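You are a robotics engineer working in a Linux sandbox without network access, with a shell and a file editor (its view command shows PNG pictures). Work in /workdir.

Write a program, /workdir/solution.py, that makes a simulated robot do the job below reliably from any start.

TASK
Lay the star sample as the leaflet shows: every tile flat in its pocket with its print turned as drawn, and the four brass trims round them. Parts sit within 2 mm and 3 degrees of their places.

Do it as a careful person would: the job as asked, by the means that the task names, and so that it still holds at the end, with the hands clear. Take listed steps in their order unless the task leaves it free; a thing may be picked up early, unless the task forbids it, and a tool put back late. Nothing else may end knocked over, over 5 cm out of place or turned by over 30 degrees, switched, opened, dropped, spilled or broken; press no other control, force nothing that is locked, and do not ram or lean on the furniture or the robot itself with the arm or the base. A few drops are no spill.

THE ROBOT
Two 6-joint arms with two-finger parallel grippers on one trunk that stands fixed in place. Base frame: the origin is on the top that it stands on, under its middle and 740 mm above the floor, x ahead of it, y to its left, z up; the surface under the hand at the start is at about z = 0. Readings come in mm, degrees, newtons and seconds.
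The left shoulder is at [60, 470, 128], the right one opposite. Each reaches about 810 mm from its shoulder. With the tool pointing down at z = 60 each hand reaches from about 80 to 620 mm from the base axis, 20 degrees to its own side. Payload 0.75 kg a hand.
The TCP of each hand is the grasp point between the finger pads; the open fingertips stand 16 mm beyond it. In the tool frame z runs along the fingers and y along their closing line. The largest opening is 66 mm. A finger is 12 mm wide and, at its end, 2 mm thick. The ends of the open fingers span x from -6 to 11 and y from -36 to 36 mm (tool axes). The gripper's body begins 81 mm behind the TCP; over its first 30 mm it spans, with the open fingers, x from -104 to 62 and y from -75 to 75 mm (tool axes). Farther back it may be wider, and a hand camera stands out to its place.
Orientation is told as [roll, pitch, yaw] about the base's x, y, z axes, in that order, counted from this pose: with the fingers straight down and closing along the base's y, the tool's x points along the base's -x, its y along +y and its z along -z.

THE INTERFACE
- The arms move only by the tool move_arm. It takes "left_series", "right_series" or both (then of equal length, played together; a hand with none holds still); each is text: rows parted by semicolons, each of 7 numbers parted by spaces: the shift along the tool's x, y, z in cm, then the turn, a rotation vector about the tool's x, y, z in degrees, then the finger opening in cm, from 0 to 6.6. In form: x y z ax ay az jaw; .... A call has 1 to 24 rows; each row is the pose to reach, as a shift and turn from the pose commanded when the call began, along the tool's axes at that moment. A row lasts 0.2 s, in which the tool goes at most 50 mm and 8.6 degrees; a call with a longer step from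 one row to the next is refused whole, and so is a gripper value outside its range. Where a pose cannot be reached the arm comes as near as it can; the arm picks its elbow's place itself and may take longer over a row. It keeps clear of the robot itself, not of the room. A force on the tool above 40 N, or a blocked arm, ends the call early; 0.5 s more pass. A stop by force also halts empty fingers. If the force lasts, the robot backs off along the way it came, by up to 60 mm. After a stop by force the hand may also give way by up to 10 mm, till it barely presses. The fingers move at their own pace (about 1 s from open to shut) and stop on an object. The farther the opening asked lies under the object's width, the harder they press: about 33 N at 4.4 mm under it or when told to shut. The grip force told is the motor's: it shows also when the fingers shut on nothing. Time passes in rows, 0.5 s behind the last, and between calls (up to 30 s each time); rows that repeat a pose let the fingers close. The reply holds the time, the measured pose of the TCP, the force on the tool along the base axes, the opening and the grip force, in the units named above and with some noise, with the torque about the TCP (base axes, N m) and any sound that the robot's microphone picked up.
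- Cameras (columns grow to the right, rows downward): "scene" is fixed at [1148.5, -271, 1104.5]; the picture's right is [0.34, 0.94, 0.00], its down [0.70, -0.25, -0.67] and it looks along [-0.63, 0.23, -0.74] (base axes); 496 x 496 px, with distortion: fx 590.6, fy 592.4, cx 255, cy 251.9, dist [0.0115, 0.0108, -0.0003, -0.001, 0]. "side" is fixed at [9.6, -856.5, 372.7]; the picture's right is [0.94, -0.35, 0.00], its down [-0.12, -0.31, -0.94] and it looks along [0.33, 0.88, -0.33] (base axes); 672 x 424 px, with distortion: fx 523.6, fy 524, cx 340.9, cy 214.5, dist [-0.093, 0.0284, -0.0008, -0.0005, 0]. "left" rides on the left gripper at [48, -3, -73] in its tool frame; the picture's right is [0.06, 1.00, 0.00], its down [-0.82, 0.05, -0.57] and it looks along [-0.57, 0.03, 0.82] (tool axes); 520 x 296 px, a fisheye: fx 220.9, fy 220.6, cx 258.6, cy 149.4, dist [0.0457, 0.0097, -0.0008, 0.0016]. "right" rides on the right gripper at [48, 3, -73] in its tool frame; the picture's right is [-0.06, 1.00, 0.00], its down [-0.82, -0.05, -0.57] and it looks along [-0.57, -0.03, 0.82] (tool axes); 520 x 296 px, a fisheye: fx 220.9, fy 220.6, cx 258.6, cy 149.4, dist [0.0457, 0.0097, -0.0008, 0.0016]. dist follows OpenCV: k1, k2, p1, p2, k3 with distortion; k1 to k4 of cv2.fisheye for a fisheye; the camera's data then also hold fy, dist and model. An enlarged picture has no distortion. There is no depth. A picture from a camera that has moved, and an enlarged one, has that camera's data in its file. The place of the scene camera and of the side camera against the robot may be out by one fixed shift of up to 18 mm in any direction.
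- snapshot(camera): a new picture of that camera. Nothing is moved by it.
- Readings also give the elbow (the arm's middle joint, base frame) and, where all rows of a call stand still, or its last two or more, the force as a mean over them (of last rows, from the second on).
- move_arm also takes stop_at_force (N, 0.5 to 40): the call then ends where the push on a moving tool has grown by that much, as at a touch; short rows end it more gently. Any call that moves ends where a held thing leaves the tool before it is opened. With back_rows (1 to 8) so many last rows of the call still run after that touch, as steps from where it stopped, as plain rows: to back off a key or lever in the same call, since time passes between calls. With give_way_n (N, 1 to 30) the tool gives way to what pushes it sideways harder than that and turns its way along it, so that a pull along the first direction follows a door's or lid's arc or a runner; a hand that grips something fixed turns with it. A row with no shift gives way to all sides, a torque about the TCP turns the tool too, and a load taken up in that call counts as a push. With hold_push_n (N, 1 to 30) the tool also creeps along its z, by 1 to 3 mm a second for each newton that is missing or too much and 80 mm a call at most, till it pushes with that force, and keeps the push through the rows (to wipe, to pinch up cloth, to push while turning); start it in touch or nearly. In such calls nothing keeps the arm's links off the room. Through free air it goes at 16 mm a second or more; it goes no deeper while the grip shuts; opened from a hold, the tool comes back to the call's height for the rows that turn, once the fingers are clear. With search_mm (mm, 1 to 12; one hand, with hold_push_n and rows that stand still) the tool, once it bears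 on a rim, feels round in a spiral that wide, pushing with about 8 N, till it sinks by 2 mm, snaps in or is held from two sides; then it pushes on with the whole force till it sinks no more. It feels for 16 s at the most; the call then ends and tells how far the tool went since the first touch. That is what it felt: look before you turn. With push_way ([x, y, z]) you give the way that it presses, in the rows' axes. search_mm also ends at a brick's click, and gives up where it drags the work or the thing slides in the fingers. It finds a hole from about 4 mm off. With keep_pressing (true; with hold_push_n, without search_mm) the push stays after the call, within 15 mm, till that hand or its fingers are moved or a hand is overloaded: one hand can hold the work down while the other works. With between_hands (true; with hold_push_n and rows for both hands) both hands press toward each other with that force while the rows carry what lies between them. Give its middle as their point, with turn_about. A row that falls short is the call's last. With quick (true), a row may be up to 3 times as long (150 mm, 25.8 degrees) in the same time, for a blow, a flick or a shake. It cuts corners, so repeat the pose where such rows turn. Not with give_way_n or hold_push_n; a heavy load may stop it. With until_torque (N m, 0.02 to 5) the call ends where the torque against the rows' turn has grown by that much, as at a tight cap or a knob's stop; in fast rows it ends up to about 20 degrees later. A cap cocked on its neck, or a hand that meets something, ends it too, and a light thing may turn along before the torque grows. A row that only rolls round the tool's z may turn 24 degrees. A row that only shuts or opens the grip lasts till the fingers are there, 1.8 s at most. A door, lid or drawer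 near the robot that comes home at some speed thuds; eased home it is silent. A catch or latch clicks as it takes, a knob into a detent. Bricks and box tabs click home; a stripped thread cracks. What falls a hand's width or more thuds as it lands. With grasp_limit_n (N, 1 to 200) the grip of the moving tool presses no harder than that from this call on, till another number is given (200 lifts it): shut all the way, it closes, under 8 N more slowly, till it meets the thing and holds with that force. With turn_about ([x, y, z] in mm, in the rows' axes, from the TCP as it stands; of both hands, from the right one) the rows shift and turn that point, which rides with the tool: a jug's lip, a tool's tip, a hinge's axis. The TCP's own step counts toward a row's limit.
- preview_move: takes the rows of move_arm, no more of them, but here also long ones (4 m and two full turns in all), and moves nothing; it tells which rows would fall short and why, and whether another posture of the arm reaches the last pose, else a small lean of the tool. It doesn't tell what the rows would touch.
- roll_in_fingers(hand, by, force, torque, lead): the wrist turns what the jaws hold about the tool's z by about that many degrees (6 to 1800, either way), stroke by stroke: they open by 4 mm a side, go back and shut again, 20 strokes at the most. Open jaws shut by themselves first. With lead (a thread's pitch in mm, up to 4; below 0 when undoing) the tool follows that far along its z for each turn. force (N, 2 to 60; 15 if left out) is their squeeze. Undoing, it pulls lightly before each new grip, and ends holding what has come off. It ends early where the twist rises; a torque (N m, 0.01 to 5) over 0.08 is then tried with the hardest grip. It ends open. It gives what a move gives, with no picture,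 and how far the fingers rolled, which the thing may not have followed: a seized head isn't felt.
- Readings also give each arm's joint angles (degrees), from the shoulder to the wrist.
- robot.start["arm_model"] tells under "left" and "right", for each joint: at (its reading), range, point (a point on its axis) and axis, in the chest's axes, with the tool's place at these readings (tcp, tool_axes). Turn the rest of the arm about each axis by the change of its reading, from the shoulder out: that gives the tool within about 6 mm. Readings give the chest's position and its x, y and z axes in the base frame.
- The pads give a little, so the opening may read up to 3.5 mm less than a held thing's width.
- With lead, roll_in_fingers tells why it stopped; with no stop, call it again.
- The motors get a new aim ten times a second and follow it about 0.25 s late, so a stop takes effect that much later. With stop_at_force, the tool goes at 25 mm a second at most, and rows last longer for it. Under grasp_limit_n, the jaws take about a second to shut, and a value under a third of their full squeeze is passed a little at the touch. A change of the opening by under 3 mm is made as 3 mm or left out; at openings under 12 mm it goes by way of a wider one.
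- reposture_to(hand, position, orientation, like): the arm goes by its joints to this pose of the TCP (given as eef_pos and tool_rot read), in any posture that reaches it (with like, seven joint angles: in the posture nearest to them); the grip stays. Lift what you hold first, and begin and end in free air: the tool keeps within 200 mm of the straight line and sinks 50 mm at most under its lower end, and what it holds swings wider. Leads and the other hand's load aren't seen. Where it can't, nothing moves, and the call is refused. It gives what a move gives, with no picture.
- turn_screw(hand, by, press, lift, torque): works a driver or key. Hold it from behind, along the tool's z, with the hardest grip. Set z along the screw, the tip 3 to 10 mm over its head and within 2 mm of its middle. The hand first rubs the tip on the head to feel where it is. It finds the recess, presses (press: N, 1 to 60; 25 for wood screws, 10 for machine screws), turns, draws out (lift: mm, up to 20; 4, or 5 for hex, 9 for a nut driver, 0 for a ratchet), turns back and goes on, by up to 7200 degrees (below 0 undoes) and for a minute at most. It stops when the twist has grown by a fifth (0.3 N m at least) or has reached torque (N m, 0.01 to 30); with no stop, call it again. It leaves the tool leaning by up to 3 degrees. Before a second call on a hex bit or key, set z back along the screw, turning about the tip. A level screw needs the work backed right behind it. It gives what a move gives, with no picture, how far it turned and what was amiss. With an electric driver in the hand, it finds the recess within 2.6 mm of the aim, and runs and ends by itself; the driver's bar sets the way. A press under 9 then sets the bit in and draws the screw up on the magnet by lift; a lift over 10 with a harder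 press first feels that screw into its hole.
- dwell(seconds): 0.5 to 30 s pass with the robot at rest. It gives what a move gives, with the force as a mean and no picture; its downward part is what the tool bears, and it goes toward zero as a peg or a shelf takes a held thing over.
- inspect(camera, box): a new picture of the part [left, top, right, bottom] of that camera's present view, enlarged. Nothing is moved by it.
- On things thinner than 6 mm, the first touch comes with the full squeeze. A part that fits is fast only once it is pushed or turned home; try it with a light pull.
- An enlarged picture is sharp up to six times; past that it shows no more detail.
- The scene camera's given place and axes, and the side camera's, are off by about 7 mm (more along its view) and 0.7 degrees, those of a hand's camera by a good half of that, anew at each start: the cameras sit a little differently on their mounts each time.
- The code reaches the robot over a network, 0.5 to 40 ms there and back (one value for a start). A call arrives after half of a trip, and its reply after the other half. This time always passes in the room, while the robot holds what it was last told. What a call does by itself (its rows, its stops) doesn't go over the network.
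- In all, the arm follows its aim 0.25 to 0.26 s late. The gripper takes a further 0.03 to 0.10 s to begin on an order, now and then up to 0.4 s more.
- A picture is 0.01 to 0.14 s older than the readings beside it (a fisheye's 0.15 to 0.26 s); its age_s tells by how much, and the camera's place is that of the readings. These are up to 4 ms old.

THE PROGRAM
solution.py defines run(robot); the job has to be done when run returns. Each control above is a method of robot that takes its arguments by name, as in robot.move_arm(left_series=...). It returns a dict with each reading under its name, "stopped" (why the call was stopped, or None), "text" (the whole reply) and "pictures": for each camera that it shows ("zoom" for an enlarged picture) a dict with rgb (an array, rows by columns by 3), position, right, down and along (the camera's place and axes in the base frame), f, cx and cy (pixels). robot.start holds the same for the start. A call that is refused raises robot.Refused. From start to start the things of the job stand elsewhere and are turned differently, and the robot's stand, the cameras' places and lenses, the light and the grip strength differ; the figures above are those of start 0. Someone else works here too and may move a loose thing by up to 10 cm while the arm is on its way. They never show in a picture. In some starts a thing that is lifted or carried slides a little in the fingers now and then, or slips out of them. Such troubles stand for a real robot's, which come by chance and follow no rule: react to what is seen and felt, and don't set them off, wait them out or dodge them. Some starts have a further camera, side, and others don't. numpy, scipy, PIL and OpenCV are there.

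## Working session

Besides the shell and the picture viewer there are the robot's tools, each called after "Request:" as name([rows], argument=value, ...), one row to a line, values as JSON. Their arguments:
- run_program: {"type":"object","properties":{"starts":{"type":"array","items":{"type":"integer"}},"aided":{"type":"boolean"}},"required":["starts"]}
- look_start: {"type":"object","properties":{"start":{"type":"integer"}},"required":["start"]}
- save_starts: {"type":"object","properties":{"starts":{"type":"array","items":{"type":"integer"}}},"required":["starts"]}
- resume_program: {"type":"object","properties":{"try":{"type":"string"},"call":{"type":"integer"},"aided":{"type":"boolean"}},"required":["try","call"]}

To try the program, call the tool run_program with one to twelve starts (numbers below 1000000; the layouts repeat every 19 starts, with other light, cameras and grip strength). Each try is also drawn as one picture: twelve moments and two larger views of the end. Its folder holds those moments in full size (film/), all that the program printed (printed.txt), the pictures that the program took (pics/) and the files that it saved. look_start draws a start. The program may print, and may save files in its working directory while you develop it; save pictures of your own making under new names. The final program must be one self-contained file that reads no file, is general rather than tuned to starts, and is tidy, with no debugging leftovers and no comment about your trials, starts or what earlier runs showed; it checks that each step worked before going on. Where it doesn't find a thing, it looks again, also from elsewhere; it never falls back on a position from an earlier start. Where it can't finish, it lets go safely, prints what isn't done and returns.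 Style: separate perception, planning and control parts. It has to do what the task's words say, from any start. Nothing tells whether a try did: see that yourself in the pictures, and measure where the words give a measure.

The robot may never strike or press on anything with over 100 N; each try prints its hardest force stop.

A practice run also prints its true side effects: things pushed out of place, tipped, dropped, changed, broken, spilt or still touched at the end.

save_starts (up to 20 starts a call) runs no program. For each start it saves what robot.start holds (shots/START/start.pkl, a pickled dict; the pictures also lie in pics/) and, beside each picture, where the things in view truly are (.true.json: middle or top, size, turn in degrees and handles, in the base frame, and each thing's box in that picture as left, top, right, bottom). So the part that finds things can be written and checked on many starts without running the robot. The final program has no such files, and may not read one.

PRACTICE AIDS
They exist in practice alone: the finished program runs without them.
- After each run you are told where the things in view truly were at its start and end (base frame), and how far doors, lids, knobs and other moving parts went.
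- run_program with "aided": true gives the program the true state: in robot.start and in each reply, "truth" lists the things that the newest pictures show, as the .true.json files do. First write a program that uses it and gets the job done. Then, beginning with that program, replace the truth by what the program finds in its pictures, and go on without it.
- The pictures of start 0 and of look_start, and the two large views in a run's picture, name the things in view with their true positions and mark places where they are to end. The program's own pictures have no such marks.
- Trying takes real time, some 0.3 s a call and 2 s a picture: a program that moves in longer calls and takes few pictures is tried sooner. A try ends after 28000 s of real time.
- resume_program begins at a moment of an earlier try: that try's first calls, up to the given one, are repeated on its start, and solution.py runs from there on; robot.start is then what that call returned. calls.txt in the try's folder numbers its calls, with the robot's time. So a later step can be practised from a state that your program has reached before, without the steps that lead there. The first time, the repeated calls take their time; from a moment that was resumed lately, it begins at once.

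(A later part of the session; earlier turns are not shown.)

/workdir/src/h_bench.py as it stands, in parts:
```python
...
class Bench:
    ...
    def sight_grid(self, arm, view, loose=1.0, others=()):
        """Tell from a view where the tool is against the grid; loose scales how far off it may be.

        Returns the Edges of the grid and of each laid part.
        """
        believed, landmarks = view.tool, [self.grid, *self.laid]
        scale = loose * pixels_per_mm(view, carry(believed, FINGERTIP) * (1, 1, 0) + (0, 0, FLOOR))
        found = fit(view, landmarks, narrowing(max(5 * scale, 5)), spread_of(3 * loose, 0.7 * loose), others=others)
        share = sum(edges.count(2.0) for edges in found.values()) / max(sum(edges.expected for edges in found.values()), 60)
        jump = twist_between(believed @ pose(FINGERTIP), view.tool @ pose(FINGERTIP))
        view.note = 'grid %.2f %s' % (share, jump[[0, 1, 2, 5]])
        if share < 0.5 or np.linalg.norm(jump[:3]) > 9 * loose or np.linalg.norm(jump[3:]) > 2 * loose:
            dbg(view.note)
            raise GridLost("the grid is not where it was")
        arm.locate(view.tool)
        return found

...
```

```bash
cd /workdir/runs; for s in 42 45 49 51; do echo == $s; grep -E "DROP|MISHAP|FOUND|ASIDE|NOT SEATED|COAX|STAND|SLID" 029_start$s/dbg.txt | grep -v chaos | sed -e 's/array//; s/MISHAP/M/; s/ is not where it was/ lost/; s/   */ /g' | cut -c1-100 | awk '{k=$4 $5 $6 $7; if (k!=last || $4 != "M") print; last=k}' | awk '/trim/{f=1} f' | head -42; done
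```

```text
== 42
[694 p263 t1234] FOUND ('trim', ([ 337.88, -384.78, 21. ]), -2, 0)
[753 p284 t1411] DROP trim [244.8 44.22 75.02]
[767 p288 t1439] FOUND ('trim', ([240.33, 36.4 , 37.4 ]), 69, 4)
[826 p309 t1620] DROP trim [ 321.63 -131.22 78.54]
[839 p313 t1647] FOUND ('trim', ([ 326. , -133.11, 34.79]), 163, 0)
[994 p374 t2046] M no trim part can be taken
[1221 p451 t2761] DROP trim [ 370.52 -319.18 73.13]
[1236 p455 t2793] FOUND ('trim', ([ 385.37, -324.8 , 17.92]), -24, 2)
[1247 p459 t2809] M stopped in row 8 (right hand): the held thing left the tool; the commanded pose 
[1268 p466 t2862] FOUND ('trim', ([ 386.08, -324.41, 17.87]), -23, 2)
[1281 p471 t2884] DROP trim [367.33 -52.6 73.33]
[1295 p475 t2911] FOUND ('trim', ([367.9 , -46.48, 40.62]), -88, 0)
[1311 p479 t2935] M a trim part lost
[1339 p492 t2989] FOUND ('trim', ([368.82, -58.13, 21. ]), -87, 0)
[1367 p505 t3047] M a trim part lost
[1369 p505 t3050] M a pose is out of reach
== 45
[578 p218 t940] DROP trim [196.99 26.73 76.38]
[592 p222 t967] FOUND ('trim', ([147.42, 25.52, 6.69]), 86, 0)
[592 p222 t967] STAND UP left [138.44 26.2 6.7 ] 180 10 7.0 to [ 339.7 -226.87 12. ]
[611 p230 t986] M a trim part lost
[612 p230 t987] M a pose is out of reach
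== 49
[583 p224 t909] DROP trim [350.6 118.08 75.06]
[596 p228 t930] FOUND ('trim', ([350.89, 116.32, 22.49]), -2, 0)
[648 p250 t1001] DROP trim [369.49 -47.6 74.9 ]
[662 p254 t1029] FOUND ('trim', ([370.02, -38.75, 36.27]), -81, 1)
[680 p259 t1056] M the grid lost
[681 p259 t1056] M a pose is out of reach
== 51
[519 p199 t816] DROP trim [272.41 178.93 77.12]
[534 p203 t847] FOUND ('trim', ([264.87, 180.03, 28.1 ]), -7, 0)
[583 p225 t908] DROP trim [346.95 366.97 75.07]
[598 p229 t938] FOUND ('trim', ([366.22, 365.5 , 20.9 ]), -8, 0)
[643 p249 t997] DROP trim [198.52 -45.25 78.09]
[664 p256 t1049] FOUND ('trim', ([224.33, -76.9 , 32.61]), 33, 0)
[664 p256 t1049] STAND UP right [229.2 -84.47 32.61] 180 10 7.0 to [336.38 297.2 12. ]
[679 p262 t1075] M the fingers did not close on the part as they should
[691 p266 t1102] FOUND ('trim', ([223.87, -77.3 , 31.82]), 33, 0)
[691 p266 t1102] STAND UP right [228.74 -84.87 31.82] 180 10 7.0 to [336.38 297.2 12. ]
[704 p271 t1126] M the fingers did not close on the part as they should
[716 p275 t1152] FOUND ('trim', ([225.71, -76.15, 34.08]), 33, 0)
[716 p275 t1152] STAND UP right [230.58 -83.71 34.08] 180 10 7.0 to [336.38 297.2 12. ]
[723 p278 t1171] M a trim part lost
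[735 p282 t1197] FOUND ('trim', ([224.76, -77.01, 33.79]), 33, 0)
[735 p282 t1197] STAND UP right [229.63 -84.58 33.79] 180 10 7.0 to [336.38 297.2 12. ]
[738 p283 t1211] M a trim part lost
[749 p287 t1236] FOUND ('trim', ([223.92, -76.91, 32.27]), 33, 0)
[749 p287 t1236] STAND UP right [228.8 -84.47 32.27] 180 10 7.0 to [336.38 297.2 12. ]
[762 p292 t1260] M the fingers did not close on the part as they should
[774 p296 t1287] FOUND ('trim', ([223.79, -78.13, 31.82]), 32, 0)
[774 p296 t1287] STAND UP right [228.56 -85.75 31.82] 180 10 7.0 to [336.38 297.2 12. ]
[789 p302 t1313] M the fingers did not close on the part as they should
[809 p309 t1364] FOUND ('trim', ([226.48, -89.97, 29.68]), 17, 0)
[809 p309 t1364] STAND UP right [229.1 -98.58 29.68] 180 10 7.0 to [336.38 297.2 12. ]
[818 p313 t1384] M a trim part lost
[830 p317 t1411] FOUND ('trim', ([225.85, -89.53, 30.1 ]), 17, 0)
[830 p317 t1411] STAND UP right [228.46 -98.15 30.1 ] 180 0 7.0 to [336.38 297.2 12. ]
[835 p319 t1426] M a trim part lost
[846 p323 t1451] FOUND ('trim', ([226.39, -89.63, 30.31]), 17, 0)
[846 p323 t1451] STAND UP right [228.98 -98.25 30.31] 180 10 7.0 to [336.38 297.2 12. ]
[851 p325 t1467] M a trim part lost
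[870 p332 t1515] FOUND ('trim', ([229.05, -88.92, 33.76]), 17, 0)
[870 p332 t1515] STAND UP right [231.66 -97.54 33.76] 0 -10 7.0 to [336.38 297.2 12. ]
[872 p333 t1523] M a trim part lost
[883 p337 t1548] FOUND ('trim', ([226.89, -88.32, 30.18]), 17, 0)
[883 p337 t1548] STAND UP right [229.5 -96.93 30.18] 180 10 7.0 to [336.38 297.2 12. ]
[890 p340 t1566] M a trim part lost
[902 p344 t1592] FOUND ('trim', ([226.72, -89.21, 30.23]), 17, 0)
[902 p344 t1592] STAND UP right [229.34 -97.82 30.23] 0 0 7.0 to [336.38 297.2 12. ]
[910 p348 t1606] M a trim part lost
[922 p352 t1633] FOUND ('trim', ([226.12, -89.72, 30.05]), 17, 0)
```

```bash
cd /workdir; ls; ls dev; wc -l src/*.py; ls runs | tail -15
```

```text
__pycache__
dev
pics
runs
shots
solution.py
src
start0
view
an1.py
an2.py
an3.py
au.py
audit.py
b.sh
base.py
c1.py
c2.py
chaos.py
crop.py
e1.py
e10.py
e11.py
e2.py
e3.py
e4.py
e5.py
e6.py
e7.py
e8.py
e9.py
ed.py
f.sh
f1.py
fing.py
g1.pkl
g1.py
g1.txt
g2.py
gridfit0.py
j1.py
j2.pkl
j2.py
j3.py
j4.py
kin.py
lib.py
lib0.py
m1.py
m2.py
m3.py
mk019.py
mont.py
ms.py
multi.py
s1.py
show.py
src_v0
src_v1
src_v2
src_v3
src_v4
src_v5
src_v6
st.py
st1.py
st10.py
st13.py
state.py
t1.py
t10.py
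t11.py
t12.py
t13.py
t14.py
t15.py
t16.py
t17.py
t18.py
t19.py
t2.py
t20.py
t21.py
t22.py
t23.py
t24.py
t25.py
t26.py
t27.py
t3.py
t4.py
t5.py
t6.py
t7.py
t8.py
t9.py
tr.sh
u1.py
v1.py
wrap.py
x1.py
x2.py
x3.py
x4.py
x5.py
x6.py
x7.py
   114 src/a_common.py
   195 src/b_shapes.py
   239 src/c_fit.py
   234 src/d_find.py
   108 src/e_kin.py
   235 src/f_plan.py
   177 src/g_arm.py
   262 src/h_bench.py
   246 src/i_hands.py
   174 src/j_job.py
  1984 total
028_start36
028_start39
028_start40
029_start41
029_start42
029_start43
029_start44
029_start45
029_start46
029_start47
029_start48
029_start49
029_start50
029_start51
029_start55
```

```bash
cd /workdir; cat src/a_common.py src/b_shapes.py src/c_fit.py
```

```text
"""Lay the star sample: sixteen tiles into the setting grid, then the four brass trims round them.

The arms are soft and their readings are degrees off, so every grasp and every setting-down is steered
by the hand's own camera: edge models of the grid, the parts and the fingers are fitted to each picture.
Lengths are in mm, angles in degrees; a pose is a 4 x 4 matrix, a twist a shift and a rotation vector.
"""
import copy
import itertools

import cv2
import numpy as np
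from scipy.optimize import least_squares, linear_sum_assignment
from scipy.spatial.transform import Rotation

# ======================================================================================================
# Geometry
# ======================================================================================================

TOOL_DOWN, UP = np.diag([-1.0, 1.0, -1.0]), np.array([0.0, 0.0, 1.0])


def pose(position=(0, 0, 0), turn=(0, 0, 0)):
    """The pose with this position and this rotation vector."""
    result = np.eye(4)
    result[:3, :3] = cv2.Rodrigues(np.radians(np.asarray(turn, float)))[0]
    result[:3, 3] = position
    return result


def frame(position, axes):
    """The pose with this position whose axes are the given columns."""
    result = np.eye(4)
    result[:3, :3] = Rotation.from_matrix(axes).as_matrix()
    result[:3, 3] = position
    return result


def tool_pose(position, yaw=0.0, lean=0.0):
    """A tool that points down, turned by yaw and leaning about its closing line."""
    return pose(position, (0, 0, yaw)) @ frame((0, 0, 0), TOOL_DOWN) @ pose(turn=(0, lean, 0))


def inverse(a):
    return np.linalg.inv(a)


def carry(a, points):
    return np.asarray(points, float) @ a[:3, :3].T + a[:3, 3]


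def twist_between(a, b):
    """The twist, in the outer axes and about a's origin, that takes a to b."""
    turn = Rotation.from_matrix(b[:3, :3] @ a[:3, :3].T).as_rotvec()
    return np.r_[b[:3, 3] - a[:3, 3], np.degrees(turn)]


def twisted(a, twist):
    result = pose(turn=twist[3:]) @ a
    result[:3, 3] = a[:3, 3] + twist[:3]
    return result


def raised(a, height):
    return pose((0, 0, height)) @ a


def backed(tool, distance):
    """The tool drawn back from what it grips, at right angles to its closing line."""
    return pose(heading(tool)[:, 2] * distance) @ tool


def yaw_of(a):
    return np.degrees(np.arctan2(a[1, 0], a[0, 0]))


def bearing(a):
    """Which way a's y axis points, seen from above."""
    return np.degrees(np.arctan2(a[1, 1], a[0, 1]))


def heading(a):
    """The axes whose y is a's y and whose z points up as far as it can."""
    x = unit(np.cross(a[:3, 1], UP))
    return np.transpose([x, a[:3, 1], np.cross(x, a[:3, 1])])


def aligned(a, direction):
    """The pose a, turned by the least angle that lays one of its axes along the direction."""
    along = direction @ a[:3, :3]
    axis = a[:3, np.abs(along).argmax()] * np.sign(along[np.abs(along).argmax()])
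    turn = np.cross(axis, direction)
    return twisted(a, np.r_[0, 0, 0, unit(turn) * np.degrees(np.arcsin(np.linalg.norm(turn)))])


def spread_of(shift, turn, axes=np.eye(3)):
    """The covariance of a pose with these standard deviations along and about the given axes."""
    both = np.kron(np.eye(2), axes)
    return both @ np.diag(np.r_[np.broadcast_to(shift, 3), np.broadcast_to(turn, 3)] ** 2.0) @ both.T


def tilt_of(a):
    """The angle between the vertical and the nearest of a's axes."""
    return np.degrees(np.arccos(min(np.abs(a[2, :3]).max(), 1)))


def wrapped(angle, period=360.0):
    return (angle + period / 2) % period - period / 2


def unit(vectors):
    vectors = np.asarray(vectors, float)
    return vectors / (np.linalg.norm(vectors, axis=-1, keepdims=True) + 1e-12)


# ======================================================================================================
# What the things look like
# ======================================================================================================

TILE_SIDE, TILE_HEIGHT, TILE_FACE, TILE_CHAMFER = 50.0, 12.0, 24.9, 0.7
TRIM_LENGTH, TRIM_WIDTH, TRIM_HEIGHT, TRIM_RADIUS = 238.0, 12.0, 18.0, 113.5
STAR_TIP, STAR_WAIST, BOARD_TOP = 20.45, 4.67, 12.0
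PITCH, FLOOR, RIB_TOP, RIM_TOP, RIM_INNER, RIM_OUTER = 53.0, 14.0, 17.9, 20.0, 120.0, 130.0
FINGERTIP, FULL_OPENING = np.array([2.7, 0.0, 16.0]), 66.0


class Shape:
    """Sample points on a thing's edges, the spots that tell its faces' colours, and its corners.

    An edge shows where exactly one of its two faces is turned to the camera; an edge with a single
    face shows whenever that face does. Its paint says what lies on its inner side. A shiny face that is
    seen at a sine under grazing only mirrors what lies round it, and counts as hidden.
    """

    def __init__(self, corners=(), grazing=0.0):
        self.corners, self.grazing = np.array(corners, float).reshape(-1, 3), grazing
        self.point, self.along, self.inward, self.first, self.second = (np.zeros((0, 3)) for _ in range(5))
        self.paint, self.edge = np.zeros(0, "U8"), np.zeros(0, int)
        self.spots = {}

    @property
    def square(self):
        """Which points lie on edges that run along an axis."""
        return np.abs(self.along).max(1) > 0.99

    def add_edge(self, start, end, inside, paint, first, second=(0, 0, 0), step=3.0, margin=2.0):
        start, end = np.array(start, float), np.array(end, float)
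        length, along = np.linalg.norm(end - start), unit(end - start)
        count = max(2, int((length - 2 * margin) / step) + 1)
        points = start + np.linspace(margin, length - margin, count)[:, None] * along
        inward = inside - start - along * np.dot(inside - start, along)
        self.point = np.vstack([self.point, points])
        for name, value in (("along", along), ("inward", unit(inward)), ("first", first), ("second", second)):
            setattr(self, name, np.vstack([getattr(self, name), np.tile(value, (count, 1))]))
        self.paint = np.append(self.paint, [paint] * count)
        self.edge = np.append(self.edge, [len(self.edge)] * count)

    def add_top(self, outline, paint, **spacing):
        """The edges round a level, convex patch of one colour."""
        outline = np.array(outline, float)
        for start, end in zip(outline, np.roll(outline, -1, 0)):
            self.add_edge(start, end, outline.mean(0), paint, (0, 0, 1), **spacing)
        self.spots[paint] = np.vstack([outline.mean(0) + k * (outline - outline.mean(0)) for k in (0.15, 0.3, 0.45)])

    def add_bar(self, start, end, paint, **spacing):
        """The long edges of a convex bar, given by the outlines of its two ends."""
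        start, end = np.array(start, float), np.array(end, float)
        middle = (start.mean(0) + end.mean(0)) / 2
        normals = unit(np.cross(np.roll(start, -1, 0) - start, end - start))
        normals *= np.sign(((start - middle) * normals).sum(1))[:, None]
        for k in range(len(start)):
            self.add_edge(start[k], end[k], middle, paint, normals[k - 1], normals[k], **spacing)


def tile_shape(kind):
    """A tile about the middle of its underside; the light half has its right angle at (+x, +y).

    The print runs down over a small chamfer, so its outline lies a little under the top.
    """
    a, b, h, low = TILE_SIDE / 2, TILE_FACE, TILE_HEIGHT, TILE_HEIGHT - TILE_CHAMFER
    shape = Shape(list(itertools.product((-a, a), (-a, a), (0, h))))
    if kind == "corner":
        shape.add_top([(b, b, low), (-b, b, low), (-b, -b, low), (b, -b, low)], "light")
        for x, y in itertools.product((-1, 1), (-1, 1)):
            for tip in ((x * STAR_TIP, 0, h), (0, y * STAR_TIP, h)):
                shape.add_edge((x * STAR_WAIST, y * STAR_WAIST, h), tip, h * UP, "navy", UP, step=2.5, margin=3.5)
        for paint, sizes in (("light", (13, 16, 19)), ("navy", (1, 2))):
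            shape.spots[paint] = np.array([(x * r, y * r, h) for x in (-1, 1) for y in (-1, 1) for r in sizes])
    else:
        shape.add_top([(b, b, low), (-b, b, low), (b, -b, low)], "light", margin=4.0)
        shape.add_top([(-b, -b, low), (b, -b, low), (-b, b, low)], "navy", margin=4.0)
        shape.point[np.abs(shape.point[:, :2].sum(1)) < 0.1, 2] = h
    return shape


def trim_shape():
    """A trim about the middle of its underside: it runs along x and has its long side at +y.

    Its chamfers show now as brass and now as a gleam, so its edges are taken to run along their middles.
    """
    def end_outline(inset):
        a, w, low, high = TRIM_LENGTH / 2 - inset, TRIM_WIDTH / 2 - inset, inset, TRIM_HEIGHT - inset
        return np.array([(a, w, low), (a, w, high), (a - 2 * w, -w, high), (a - 2 * w, -w, low)])
    shape, end = Shape(np.vstack([end_outline(0), end_outline(0) * (-1, 1, 1)]), grazing=0.2), end_outline(0.25)
    shape.add_bar(end, end * (-1, 1, 1), "brass", step=4.0)
    for sign in (1, -1):
        outline, mitre = end * (sign, 1, 1), unit((sign, -1, 0))
        inside = np.array([sign * (TRIM_LENGTH / 2 - 1.5 * TRIM_WIDTH), 0, TRIM_HEIGHT / 2])
        for k, beside in enumerate([(0, 1, 0), (0, 0, 1), (0, -1, 0), (0, 0, -1)]):
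            shape.add_edge(outline[k], outline[(k + 1) % 4], inside, "brass", mitre, beside, step=2.0)
    return shape


def grid_shape():
    """The setting grid about the middle of its underside: green ribs between the pockets and a green rim."""
    shape = Shape()
    rib = [(-1.0, FLOOR), (0.0, RIB_TOP), (1.0, FLOOR)]
    rim = [(RIM_INNER, FLOOR), (RIM_INNER, 18.0), (RIM_INNER + 2, RIM_TOP), (RIM_OUTER, RIM_TOP), (RIM_OUTER, FLOOR)]
    for order in ([0, 1, 2], [1, 0, 2]):
        for line, cell in itertools.product(range(-2, 3), range(-2, 2)):
            ends = [np.array([(line * PITCH + u, v * PITCH, z) for u, z in rib])[:, order] for v in (cell, cell + 1)]
            shape.add_bar(*ends, "rib", step=5.0, margin=7.0)
        for sign in (1, -1):
            ends = [np.array([(sign * u, v, z) for u, z in rim])[:, order] for v in (-112, 112)]
            shape.add_bar(*ends, "rim", step=5.0)
    return shape


def finger_points(opening, sign, points):
    """Points on one finger, given from the middle of its inner end, in the tool's axes."""
    return FINGERTIP + (np.array(points, float) + (0, opening / 2, 0)) * (1, sign, 1)


def finger_shape(opening):
    """The outline of both fingers' ends as the hand's camera sees them."""
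    shape = Shape()
    for sign in (1, -1):
        near, far, far_up, back, back_up, inside = finger_points(
            opening, sign, [(5, 0, 0), (-5, 0, 0), (-19, 3.8, -40), (5, 1.6, 0), (13.1, 19.2, -40), (0, 5, -20)])
        shape.add_edge(near, far, inside, "dark", (0, 0, -1), step=0.7, margin=1.5)
        shape.add_edge(far, far_up, inside, "dark", (0, 0, -1), step=2.0, margin=3.0)
        shape.add_edge(back, back_up, inside, "dark", (0, 0, -1), step=2.0)
    return shape


def finger_corners(opening):
    """The corners of convex solids round each finger and round its carriage."""
    finger = [(5, 0, 0), (-5, 0, 0), (5, 2, 0), (-5, 2, 0), (-32, 7, -76), (-32, 30, -76), (18, 7, -62), (18, 30, -62)]
    carriage = [(x, y, z) for x, z in ((-32, -76), (18, -56)) for y in (22, 75)]
    return [finger_points(opening, sign, solid) for sign in (1, -1) for solid in (finger, carriage)]


SHAPES = {"centre": tile_shape("centre"), "point": tile_shape("point"), "corner": tile_shape("corner"),
          "trim": trim_shape(), "grid": grid_shape(),
          "block": Shape(list(itertools.product((-RIM_OUTER, RIM_OUTER), (-RIM_OUTER, RIM_OUTER), (0, RIB_TOP)))),
          "rim": Shape(list(itertools.product((-RIM_OUTER, RIM_OUTER), (RIM_INNER + 1, RIM_OUTER), (0, RIM_TOP))))}


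class Thing:
    """A thing of some kind, where it is believed to be, and the covariance (spread) of that pose.

    A rough trim has only been seen as a yellow bar: which way round it lies is not known yet.
    """

    def __init__(self, kind, place, shape=None, rough=False):
        self.kind, self.pose, self.shape, self.rough = kind, place, shape or SHAPES[kind], rough
        self.spread = spread_of(6.0, 6.0)

    def carried(self, a):
        """A copy of this thing, moved by a."""
        other, both = copy.copy(self), np.kron(np.eye(2), a[:3, :3])
        other.pose, other.spread = a @ self.pose, both @ self.spread @ both.T
        return other

    def learn(self, place, spread):
        """Merge in a measured pose; returns whether it agreed with the belief, which else gives way."""
        gap = twist_between(self.pose, place)
        agrees = gap @ np.linalg.solve(self.spread + spread, gap) < 30
        if not agrees:
            self.spread = self.spread + spread_of(3.0, 3.0)
        gain = self.spread @ np.linalg.inv(self.spread + spread)
        self.pose, self.spread = twisted(self.pose, gain @ gap), self.spread - gain @ self.spread
        return agrees

    @property
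    def position(self):
        return self.pose[:3, 3]

    @property
    def corners(self):
        return carry(self.pose, self.shape.corners)

    @property
    def middle(self):
        return carry(self.pose, (self.shape.corners.min(0) + self.shape.corners.max(0)) / 2)

    @property
    def top(self):
        return self.corners[:, 2].max()

    @property
    def bottom(self):
        return self.corners[:, 2].min()

    def distance(self, points):
        """How far the nearest of the points is from the box round this thing."""
        local, corners = carry(inverse(self.pose), points), self.shape.corners
        return np.linalg.norm(local - np.clip(local, corners.min(0), corners.max(0)), axis=1).min()


# ======================================================================================================
# Perception: fitting edge models to a picture
# ======================================================================================================

BURNT_OUT = 640.0


class View:
    """One picture of a hand's camera, with where the tool is believed to have been."""

    def __init__(self, picture, mount, tool, opening, white=(1.0, 1.0, 1.0)):
        self.rgb = cv2.GaussianBlur(picture["rgb"].astype(np.float32), (0, 0), 0.7) / np.float32(white)
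        self.focus, self.middle = picture["f"], np.array([picture["cx"], picture["cy"]], float)
        self.size = np.array(self.rgb.shape[1::-1])
        self.mount, self.tool, self.opening = mount, tool, opening
        self.riders, self.landmarks = finger_corners(opening), {}

    @property
    def camera(self):
        return self.tool @ self.mount

    def in_camera(self, points):
        camera = self.camera
        return (points - camera[:3, 3]) @ camera[:3, :3]

    def project(self, points):
        local = self.in_camera(points)
        return local[..., :2] / np.maximum(local[..., 2:], 1.0) * self.focus + self.middle

    def sample(self, pixels, image=None):
        pixels = pixels.astype(np.float32)
        return cv2.remap(self.rgb if image is None else image, pixels[..., 0], pixels[..., 1], cv2.INTER_LINEAR,
                         borderMode=cv2.BORDER_REPLICATE)

    def cover(self, things, margin=4):
        """Per pixel, the height of the highest thing that shows there; what rides on the tool is above all."""
        cover = np.zeros(self.rgb.shape[:2], np.float32)
        solids = [(corners[:, 2].max(), corners) for corners in (thing.corners for thing in things) if len(corners)]
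        solids += [(1e4, carry(self.tool, corners)) for corners in self.riders]
        for height, corners in sorted(solids, key=lambda solid: solid[0]):
            corners = self.before_camera(corners)
            if len(corners) > 2:
                outline = cv2.convexHull(self.project(corners).round().astype(np.int32))
                cv2.fillConvexPoly(cover, outline, float(height))
        return cv2.dilate(cover, np.ones((2 * margin + 1,) * 2, np.uint8))

    def before_camera(self, corners, nearest=8.0):
        """The corners of that part of a convex solid which lies before the camera."""
        depth = self.in_camera(corners)[:, 2] - nearest
        cuts = [corners[i] + (corners[j] - corners[i]) * depth[i] / (depth[i] - depth[j])
                for i in np.flatnonzero(depth > 0) for j in np.flatnonzero(depth <= 0)]
        return np.vstack([corners[depth > 0], *cuts])

    def shows(self, points, cover, height):
        """Which of the points are in the picture and not behind anything higher than height."""
        pixels = self.project(points)
        inside = (self.in_camera(points)[..., 2] > 15) & ((pixels > 4) & (pixels < self.size - 5)).all(-1)
        column, row = np.moveaxis(np.clip(pixels, 0, self.size - 1).astype(int), -1, 0)
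        return inside & (cover[row, column] <= height)

    def colours(self, points, cover, height):
        """The colours of those points that show."""
        points = points[self.shows(points, cover, height)]
        return self.sample(self.project(points)[None])[0] if len(points) else np.zeros((0, 3))


def greenness(colours):
    return colours[..., 1] - colours[..., 0]


def yellowness(colours):
    return np.log((colours[..., 1] + 6) / (colours[..., 2] + 6))


def without_glare(colours):
    """Very bright colours, less the white that glare has added."""
    return np.maximum(colours - np.maximum(colours[..., 1:2] - 170, 0), 0)


def colour_change(difference):
    """The size of a difference of colours, where a change of brightness alone, as by shading, counts little."""
    return np.linalg.norm(difference - 0.7 * difference.mean(-1, keepdims=True), axis=-1)


def edge_signals(colours, paint, face_colour):
    """Along each search line: a signal that rises into the paint, and how well each spot matches it."""
    level = colours.mean((1, 2))[:, None] + 12
    if paint in ("rib", "rim"):
        signal = 2 * greenness(colours) / level
        return signal, np.clip((2 * colours[..., 1] - 2 * colours[..., ::2].max(2)) / level / 0.2, 0.05, 1)
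    if paint == "dark":
        signal = -(colours.mean(2) + 2 * np.ptp(colours, axis=2)) / level
        return signal, np.ones_like(signal)
    if paint == "brass":
        signal = yellowness(without_glare(colours))
        return signal, np.clip((signal - 0.45) / 0.3, 0.05, 1)
    signal = -1.6 * colour_change(np.log((colours + 8) / (face_colour + 8)))
    return signal, 1 / (1 + (signal / 0.25) ** 2)


class Edges:
    """Where the edges of one thing were found in a picture, searching reach pixels to either side.

    The points of one edge err alike, so together they weigh only as much as two.
    """

    def __init__(self, view, thing, cover, reach, paints=None):
        shape, turn = thing.shape, thing.pose[:3, :3]
        height = thing.top + 2.5 if len(shape.corners) else 1.0
        use = self.to_expect(view, thing, cover, height, reach) & np.isin(shape.paint, paints or shape.paint)
        points, paint = carry(thing.pose, shape.point[use]), shape.paint[use]
        pixels = view.project(points)
        along = view.project(points + shape.along[use] @ turn.T) - pixels
        across, extent = unit(along)[:, ::-1] * (-1, 1), np.linalg.norm(along, axis=1)
        across *= np.sign(((view.project(points + shape.inward[use] @ turn.T) - pixels) * across).sum(1))[:, None]
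        offset, strength = np.zeros(len(points)), np.zeros(len(points))
        for name in set(paint):
            rows = paint == name
            colour = face_colour(view, thing, name, cover, height) if name in shape.spots else 0.0
            if colour is not None:
                offset[rows], strength[rows] = self.search(view, pixels[rows], across[rows], name, colour, reach)
        found = strength > 0.03
        self.expected, self.extent = len(points), extent[found] * len(points) / max(extent.sum(), 1e-9)
        self.index = np.flatnonzero(use)[found]
        self.weight = 2 / np.maximum(np.bincount(shape.edge[use], minlength=1)[shape.edge[self.index]], 4)
        self.across, self.pixels = across[found], (pixels + offset[:, None] * across)[found]
        self.thing, self.view = thing, view

    @staticmethod
    def to_expect(view, thing, cover, height, reach):
        """Which edge points should show.

        Brass has no edge against brass or under glare. A side in bright light is as white as the print, so a
        wide search would take its foot for its top.
        """
        shape, points = thing.shape, carry(thing.pose, thing.shape.point)
        sight = unit(view.camera[:3, 3] - points) @ thing.pose[:3, :3]
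        use = ((shape.first * sight).sum(1) > shape.grazing) != ((shape.second * sight).sum(1) > shape.grazing)
        if thing.kind == "trim":
            inside = view.project(carry(thing.pose, shape.point + 3 * shape.inward))
            use, height = use & (view.sample(inside[None])[0].sum(1) < BURNT_OUT), np.maximum(points[:, 2] - 1, 0)
        if thing.kind in ("point", "corner") and reach > 5:
            use &= (shape.paint != "light") | ((shape.inward * sight).sum(1) > 0) | ~shape.square
        return use & view.shows(points, cover, height)

    @staticmethod
    def search(view, pixels, across, paint, colour, reach):
        step = 0.5 if reach < 8 else 1.0
        span = np.arange(-reach - 3, reach + 3.01, step)
        lines = pixels[:, None] + span[:, None] * across[:, None]
        colours = np.mean([view.sample(lines + k * across[:, None, ::-1] * (-1, 1)) for k in (-3, -1, 1, 3)], 0)
        signal, match = edge_signals(colours, paint, colour)
        one = int(1 / step)
        rise = (np.roll(signal, -one, 1) - np.roll(signal, one, 1)) / 2
        score = np.minimum(rise, 0.1 + rise / 4) * np.roll(match, -2 * one, 1) / (1 + 0.5 * (span / reach) ** 2)
        score[:, np.abs(span) > reach] = -1
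        rows, best = np.arange(len(pixels)), score.argmax(1)
        strength = score[rows, best]
        change = colour_change(np.roll(colours, -one, 1) - np.roll(colours, one, 1))
        for _ in range(one):
            best = best + np.argmax([change[rows, best + k] for k in (-1, 0, 1)], 0) - 1
        before, peak, after = (change[rows, best + k] for k in (-1, 0, 1))
        fraction = np.clip((before - after) / np.minimum(before - 2 * peak + after, -1e-9) / 2, -1, 1)
        return span[best] + step * fraction, strength

    def errors(self):
        """The edges' distances from the model in pixels, and how these change as the points move."""
        view = self.view
        points = carry(self.thing.pose, self.thing.shape.point[self.index])
        local = view.in_camera(points)
        slope = np.c_[self.across, -(self.across * local[:, :2]).sum(1) / local[:, 2]] * view.focus / local[:, 2:]
        return ((view.project(points) - self.pixels) * self.across).sum(1), slope @ view.camera[:3, :3].T, points

    def in_place(self, tolerance=1.2):
        """The indices of the shape's points whose edges were found where the model has them."""
        return self.index[np.abs(self.errors()[0]) < tolerance]

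    def count(self, tolerance=1.2):
        """How many edge points were found where the model has them; those that show small count less."""
        return self.extent[np.abs(self.errors()[0]) < tolerance].sum()

    def share(self, tolerance=1.2):
        return self.count(tolerance) / max(self.expected, 8)


def face_colour(view, thing, paint, cover, height):
    colours = view.colours(carry(thing.pose, thing.shape.spots[paint]), cover, height)
    return np.median(colours, 0) if len(colours) else None


def narrowing(reach):
    """Search widths in pixels, from reach down to the finest."""
    return np.geomspace(max(reach, 3.0), 2.0, int(np.log(max(reach, 3.0) / 2) / 0.45) + 2)


def find_edges(view, things, others, reach, paints=None):
    """The Edges of each of the things; the others only hide them."""
    found, cover = {}, view.cover([*things, *others])
    for thing in things:
        rest = [each for each in (*things, *others) if each is not thing]
        found[thing] = Edges(view, thing, view.cover(rest, 2) if thing.kind == "trim" else cover, reach, paints)
    return found


def fit(view, things, reaches, tool=None, free=None, others=(), paints=None, also=()):
    """Move the view's tool and the free things till the things' edges match the picture, and also these fixed views.

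    tool is the spread within which the tool may move (None: it is fixed), and free maps a thing to such
    a spread. Returns each thing's Edges in the view, with the spread that is left to it.
    """
    free = free or {}
    priors = [(view.tool, spread_of(1e-3, 1e-3) if tool is None else tool), *((t.pose, free[t]) for t in free)]
    priors = [(expected, np.linalg.inv(spread)) for expected, spread in priors]
    slot, size = {thing: 6 * (k + 1) for k, thing in enumerate(free)}, 6 * len(priors)
    for reach in reaches:
        found, *more = (find_edges(each, things, others, reach, paints) for each in (view, *also))
        for scale in np.array([0.6, 0.3, 0.15, 0.15]) * reach:
            matrix, pull = np.zeros((size, size)), np.zeros(size)
            for k, (now, (expected, spring)) in enumerate(zip([view.tool, *(t.pose for t in free)], priors)):
                matrix[6 * k:6 * k + 6, 6 * k:6 * k + 6] = spring
                pull[6 * k:6 * k + 6] = spring @ twist_between(now, expected)
            for thing, edges in (item for each in (found, *more) for item in each.items()):
                error, slope, points = edges.errors()
                rows = np.zeros((len(error), size))
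                if edges.view is view:
                    rows[:, :6] = -np.c_[slope, np.radians(np.cross(points - view.tool[:3, 3], slope))]
                if thing in slot:
                    rows[:, slot[thing]:slot[thing] + 6] = np.c_[slope, np.radians(np.cross(points - thing.position, slope))]
                weight = edges.weight / (1 + (error / max(scale, 0.5)) ** 2) ** 2 / max(scale, 1.0) ** 2
                matrix += rows.T @ (rows * weight[:, None])
                pull -= rows.T @ (weight * error)
            step = np.linalg.solve(matrix, pull)
            view.tool = twisted(view.tool, step[:6])
            for thing, k in slot.items():
                thing.pose = twisted(thing.pose, step[k:k + 6])
                found[thing].spread = np.linalg.inv(matrix[k:k + 6, k:k + 6])
    return found
```

```bash
cd /workdir; cat src/d_find.py
```

```text
# ======================================================================================================
# Perception: finding things in a picture
# ======================================================================================================

class Plan:
    """A picture redrawn as the plan of one level: rows run along the base's x, columns along its y."""

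    def __init__(self, view, level, middle, half, step, others=()):
        self.step = step
        ticks = np.arange(-half, half + step / 2, step)
        self.points = np.stack(np.meshgrid(middle[0] + ticks, middle[1] + ticks, [level], indexing="ij"), -1)[:, :, 0]
        self.rgb = view.sample(view.project(self.points))
        self.seen = view.shows(self.points, view.cover(others), level + 2.5)

    def stencil(self, half, yaw):
        """The coordinates, in axes turned by yaw, of the cells of a square patch."""
        ticks = np.arange(-int(half / self.step), int(half / self.step) + 1) * self.step
        x, y = np.meshgrid(ticks, ticks, indexing="ij")
        c, s = np.cos(np.radians(yaw)), np.sin(np.radians(yaw))
        return c * x + s * y, c * y - s * x

    def summed(self, values, kernel):
        return cv2.filter2D((values * self.seen).astype(np.float32), -1, kernel.astype(np.float32),
                            borderType=cv2.BORDER_CONSTANT)

    def peaks(self, score, least, apart):
        """The cells where score is at least least and the highest within apart, the best first."""
        size = 2 * int(apart / self.step) + 1
        cells = np.argwhere((score >= least) & (score == cv2.dilate(score, np.ones((size, size), np.uint8))))
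        return sorted(map(tuple, cells), key=lambda cell: -score[cell])


def grid_guess(view, middle=(300.0, 0.0)):
    """The rough pose of the grid's green rim in a picture from high above, or None."""
    plan = Plan(view, RIM_TOP, middle, 300.0, 3.0)
    green = (plan.rgb[..., 1] - plan.rgb[..., ::2].max(2)) / (plan.rgb.mean(2) + 12) > 0.1
    yaws, scores = np.arange(-44.0, 45.0, 2.0), []
    for yaw in yaws:
        x, y = plan.stencil(200.0, yaw)
        ring = np.exp(-0.5 * ((np.maximum(abs(x), abs(y)) - (RIM_INNER + RIM_OUTER) / 2) / 9.0) ** 2)
        scores.append(plan.summed(green, ring / ring.sum()))
    turn, row, column = np.unravel_index(np.argmax(scores), np.shape(scores))
    if scores[turn][row, column] < 0.12:
        return None
    return pose((*plan.points[row, column, :2], 0.0), (0, 0, yaws[turn]))


def locate_grid(view, places, parts):
    """The pose of the grid, with these parts at these places in it, or None; the view's tool is fitted to it."""
    guess = grid_guess(view)
    if guess is None:
        return None
    believed, grid = view.tool, Thing("grid", guess)
    others = [Thing(part.kind, guess @ place) for part, place in zip(parts, places)]
    fit(view, [grid], (20, 14, 10, 6), tool=spread_of(30, 5), others=others, paints=["rim"])
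    if fit(view, [grid], (5, 3, 2), tool=spread_of(30, 5), others=others)[grid].share() < 0.5:
        return None
    place = believed @ inverse(view.tool) @ guess
    place = pose((*place[:2, 3], 0), (0, 0, yaw_of(place)))
    view.tool = place @ inverse(guess) @ view.tool
    return place


def fit_fingers(views):
    """How the camera's mount has to be corrected for the fingers to show where they do, or None."""
    view = copy.copy(views[-1])
    view.tool, view.riders, view.rgb = np.eye(4), [], np.mean([each.rgb for each in views], 0)
    found = []
    for depth in (0.0, -8.0, 8.0):
        fingers = Thing("fingers", pose(depth * view.mount[:3, 2]), finger_shape(view.opening))
        found.append(fit(view, [fingers], narrowing(35), free={fingers: spread_of(14.0, 0.85)})[fingers])
    best = max(found, key=Edges.share)
    return inverse(best.thing.pose) if best.share() > 0.75 else None


def colour_votes(rgb):
    """For navy, light (white or pale blue) and yellow: per cell, +1 where it has that colour and -1 where not."""
    blue, green = -yellowness(rgb), np.log((rgb[..., 1] + 6) / (rgb[..., 0] + 6))
    navy = np.clip((blue - 0.14) / 0.04, -1, 1)
    light = np.minimum(-navy, np.clip(np.minimum(blue + 0.1, 0.16 - green) / 0.03, -1, 1))
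    return navy, light, np.clip((-0.45 - blue) / 0.1, -1, 1)


def tile_guesses(plan):
    """Rough tiles, wherever the plan shows a tile's print."""
    navy, light, yellow = colour_votes(plan.rgb)
    labels, scores = [], []
    for yaw in np.arange(0.0, 360.0, 7.5):
        x, y = plan.stencil(36.0, yaw)
        face = np.maximum(abs(x), abs(y)) < 23.5
        bright, dark = face & (x + y > 2), face & (x + y < -2)
        dark_score = plan.summed(navy, dark / dark.sum())
        for kind, votes in (("point", light), ("centre", yellow)):
            bright_score = plan.summed(votes, bright / bright.sum())
            labels.append((kind, yaw))
            scores.append(np.minimum(bright_score, dark_score) / 2 + (bright_score + dark_score) / 4)
        if yaw < 90:
            reach = np.maximum(abs(x), abs(y)) + 2.6 * np.minimum(abs(x), abs(y))
            star, ground = reach < 16, face & (reach > 25)
            star_score, ground_score = plan.summed(navy, star / star.sum()), plan.summed(light, ground / ground.sum())
            labels.append(("corner", yaw))
            scores.append(np.minimum(star_score + 0.2, ground_score) / 2 + (star_score + ground_score) / 4)
    best, guesses = np.argmax(scores, 0), []
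    for cell in plan.peaks(np.max(scores, 0), 0.27, 24.0):
        kind, yaw = labels[best[cell]]
        tile = Thing(kind, pose(plan.points[cell] - (0, 0, TILE_HEIGHT), (0, 0, yaw)))
        if all(np.linalg.norm(tile.position - other.position) > 35 for other in guesses):
            guesses.append(tile)
    return guesses


def refine_loose(view, thing, others, reaches, shift, turn):
    """Fit a thing that lies about where it is believed to; returns its Edges. A trim's roll does not show."""
    spread = spread_of(shift, (0.3 if thing.kind == "trim" else turn, turn, turn), thing.pose[:3, :3])
    return fit(view, [thing], reaches, free={thing: spread}, others=others)[thing]


def pixels_per_mm(view, point):
    return view.focus / max(view.in_camera(np.asarray(point, float))[2], 40.0)


def shows_print(view, tile):
    """Whether the two colours of a tile's print differ as they should, as far as they show."""
    if tile.kind == "trim":
        return True
    cover = view.cover([])
    light, navy = (face_colour(view, tile, paint, cover, 1.0) for paint in ("light", "navy"))
    if light is None or navy is None:
        return True
    contrast = yellowness(light) - yellowness(navy)
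    return contrast > 0.6 if tile.kind == "centre" else 0 < contrast < 0.9


def is_same(a, b):
    """Whether two sightings can be of one tile that has not moved."""
    turn = wrapped(yaw_of(a.pose) - yaw_of(b.pose), 90.0 if a.kind == "corner" else 360.0)
    return a.kind == b.kind and np.linalg.norm((a.position - b.position)[:2]) < 22 and abs(turn) < 15


def fit_tile(view, guess):
    """The tile that a guess stands for, or None. If it does not plainly lie flat, it may lean any way."""
    reaches = [max(2.5, pixels_per_mm(view, guess.position) * reach) for reach in (5, 4, 2.5, 1.5, 1)]
    top, fits = guess.pose @ pose(TILE_HEIGHT * UP), []
    for tilt, way in [(0, 0), *((30, way) for way in range(0, 360, 45))]:
        tile = Thing(guess.kind, top @ pose(turn=carry(pose(turn=way * UP), (tilt, 0, 0))) @ pose(-TILE_HEIGHT * UP))
        edges = refine_loose(view, tile, [], reaches, 12.0, 15.0 if tilt else 6.0)
        found, facing = edges.in_place(), unit(view.camera[:3, 3] - tile.position) @ tile.pose[:3, 2]
        sides = (np.bincount(tile.shape.edge[found[tile.shape.square[found]]]) > 6).sum()
        if sides >= 3 and (edges.count() > 75 and facing > 0.5 if tilt else edges.share() > 0.6):
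            fits.append((edges.share() + edges.share(0.6) - 0.2 * bool(tilt), tile))
            if not tilt and edges.share() > 0.78:
                break
    return max(fits, key=lambda each: each[0])[1] if fits else None


def find_tiles(view, middle, half, laid=()):
    """The tiles that a picture shows round middle, apart from the laid ones."""
    tiles = []
    for guess in tile_guesses(Plan(view, FLOOR + TILE_HEIGHT, middle, half, 2.0)):
        tile = None if any(is_same(guess, part) for part in laid) else fit_tile(view, guess)
        if tile and not any(is_same(tile, part) for part in (*laid, *tiles)):
            tiles.append(tile)
    return tiles


def misfit(view, part, place, others):
    """How far a part's upper corners show from those of its place, along and across it; inf if it does not show."""
    reaches = narrowing(4 * pixels_per_mm(view, part.position))
    edges = refine_loose(view, part, others, reaches, 3.0, 4.0)
    if edges.share(1.6) < 0.6 or not (shows_ends(edges, others) if part.kind == "trim" else shows_print(view, part)):
        return np.full(2, np.inf)
    upper, camera = part.shape.corners[part.shape.corners[:, 2] > 0], carry(inverse(place), view.camera[:3, 3])
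    rays = carry(inverse(place) @ part.pose, upper) - camera
    return np.abs(camera + rays * (upper - camera)[:, 2:] / rays[:, 2:] - upper).max(0)[:2]


def bar_guesses(view, middle, half, known=()):
    """The rough poses of the long yellow bars that a picture shows round middle, apart from the known things."""
    plan = Plan(view, BOARD_TOP + TRIM_HEIGHT / 2, middle, half, 3.0)
    votes, guesses = colour_votes(plan.rgb)[2], []
    votes[~view.shows(plan.points, view.cover(known, margin=2), 1.0)] = 0
    yaws = np.arange(-90.0, 90.0, 1.5)
    bars = [(abs(x) < TRIM_LENGTH / 2) * np.exp(-0.5 * (y / 3.0) ** 2)
            for x, y in (plan.stencil(TRIM_LENGTH / 2, yaw) for yaw in yaws)]
    while len(guesses) < 4:
        scores = np.array([plan.summed(votes, bar / bar.sum()) for bar in bars])
        turn, row, column = np.unravel_index(scores.argmax(), scores.shape)
        if scores[turn, row, column] < 0.35:
            break
        guesses.append(pose(plan.points[row, column], (0, 0, yaws[turn])))
        local = np.abs(carry(inverse(guesses[-1]), plan.points))
        votes[(local[..., 0] < TRIM_LENGTH / 2 + 20) & (local[..., 1] < 17) & (votes > 0)] = -0.2
    return guesses


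def outline_score(view, trim, others):
    """How much brass a trim's outline takes in beside the other trims, less all else that cannot hide it; in pixels."""
    inside = (view.cover([trim], margin=0) > 0) & (view.cover([each for each in others if each.kind == "trim"], 1) == 0)
    votes = colour_votes(view.rgb[inside])[2]
    return votes[(votes > 0) | (view.cover(others, margin=0)[inside] < trim.bottom + 4.5)].sum()


def shows_ends(edges, others):
    """Whether each end of a trim was found in place, or else meets another trim."""
    trim, found = edges.thing, edges.in_place()
    ends = trim.shape.point[found[np.abs(trim.shape.along[found, 0]) < 0.9], 0]
    mitres = {sign: carry(trim.pose, [(sign * TRIM_RADIUS, 0, TRIM_HEIGHT / 2)]) for sign in (1, -1)}
    return all((sign * ends > 0).sum() > 2 or any(other.kind == "trim" and other.distance(mitre) < 3 for other in others)
               for sign, mitre in mitres.items())


def identify_trim(straight, slanted, guess, others):
    """The trim that best explains a yellow bar in a view from straight above and a slanted one, or None.

    It may have rolled to any angle and lie at any level, but not inside the other things.
    """
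    camera, fits = straight.camera[:3, 3], []
    reaches = [max(2.5, pixels_per_mm(straight, guess[:3, 3]) * reach) for reach in (10, 7, 4, 2.5, 1.5, 1)]
    ways = [*itertools.product((0, 180), (0, 30, -30, 60, -60)), (0, 90), (0, -90)]
    for (flip, roll), level in itertools.product(ways, (14.0, 30.0)):
        middle = camera + (guess[:3, 3] - camera) * (level - camera[2]) / (guess[2, 3] - camera[2])
        place = pose(middle, (0, 0, yaw_of(guess) + flip))
        trim, view = Thing("trim", place @ pose(turn=(roll, 0, 0)) @ pose(-TRIM_HEIGHT / 2 * UP)), copy.copy(slanted)
        give = spread_of(12.0, (6.0 if roll % 90 else 0.3, 3.0, 3.0), place[:3, :3])
        edges = fit(view, [trim], reaches, spread_of(1.5, 0.3), {trim: give}, others, also=[straight])[trim]
        trim.spread, both = edges.spread, [find_edges(straight, [trim], others, 2.5)[trim], edges]
        score = sum(outline_score(each.view, trim, others) * (1 + each.share() + 0.15 * shows_ends(each, others)) for each in both)
        core = carry(trim.pose, np.linspace((-105, 0, 9), (105, 0, 9), 15))
        fits.append((score * (0.9 if roll % 90 else 1) * (0.5 if any(other.distance(core) < 3 for other in others) else 1), both))
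    identify_trim.fits = fits
    edges = max(fits, key=lambda each: each[0])[1][0]
    return edges.thing if edges.share(1.6) > 0.55 and shows_ends(edges, others) else None
```

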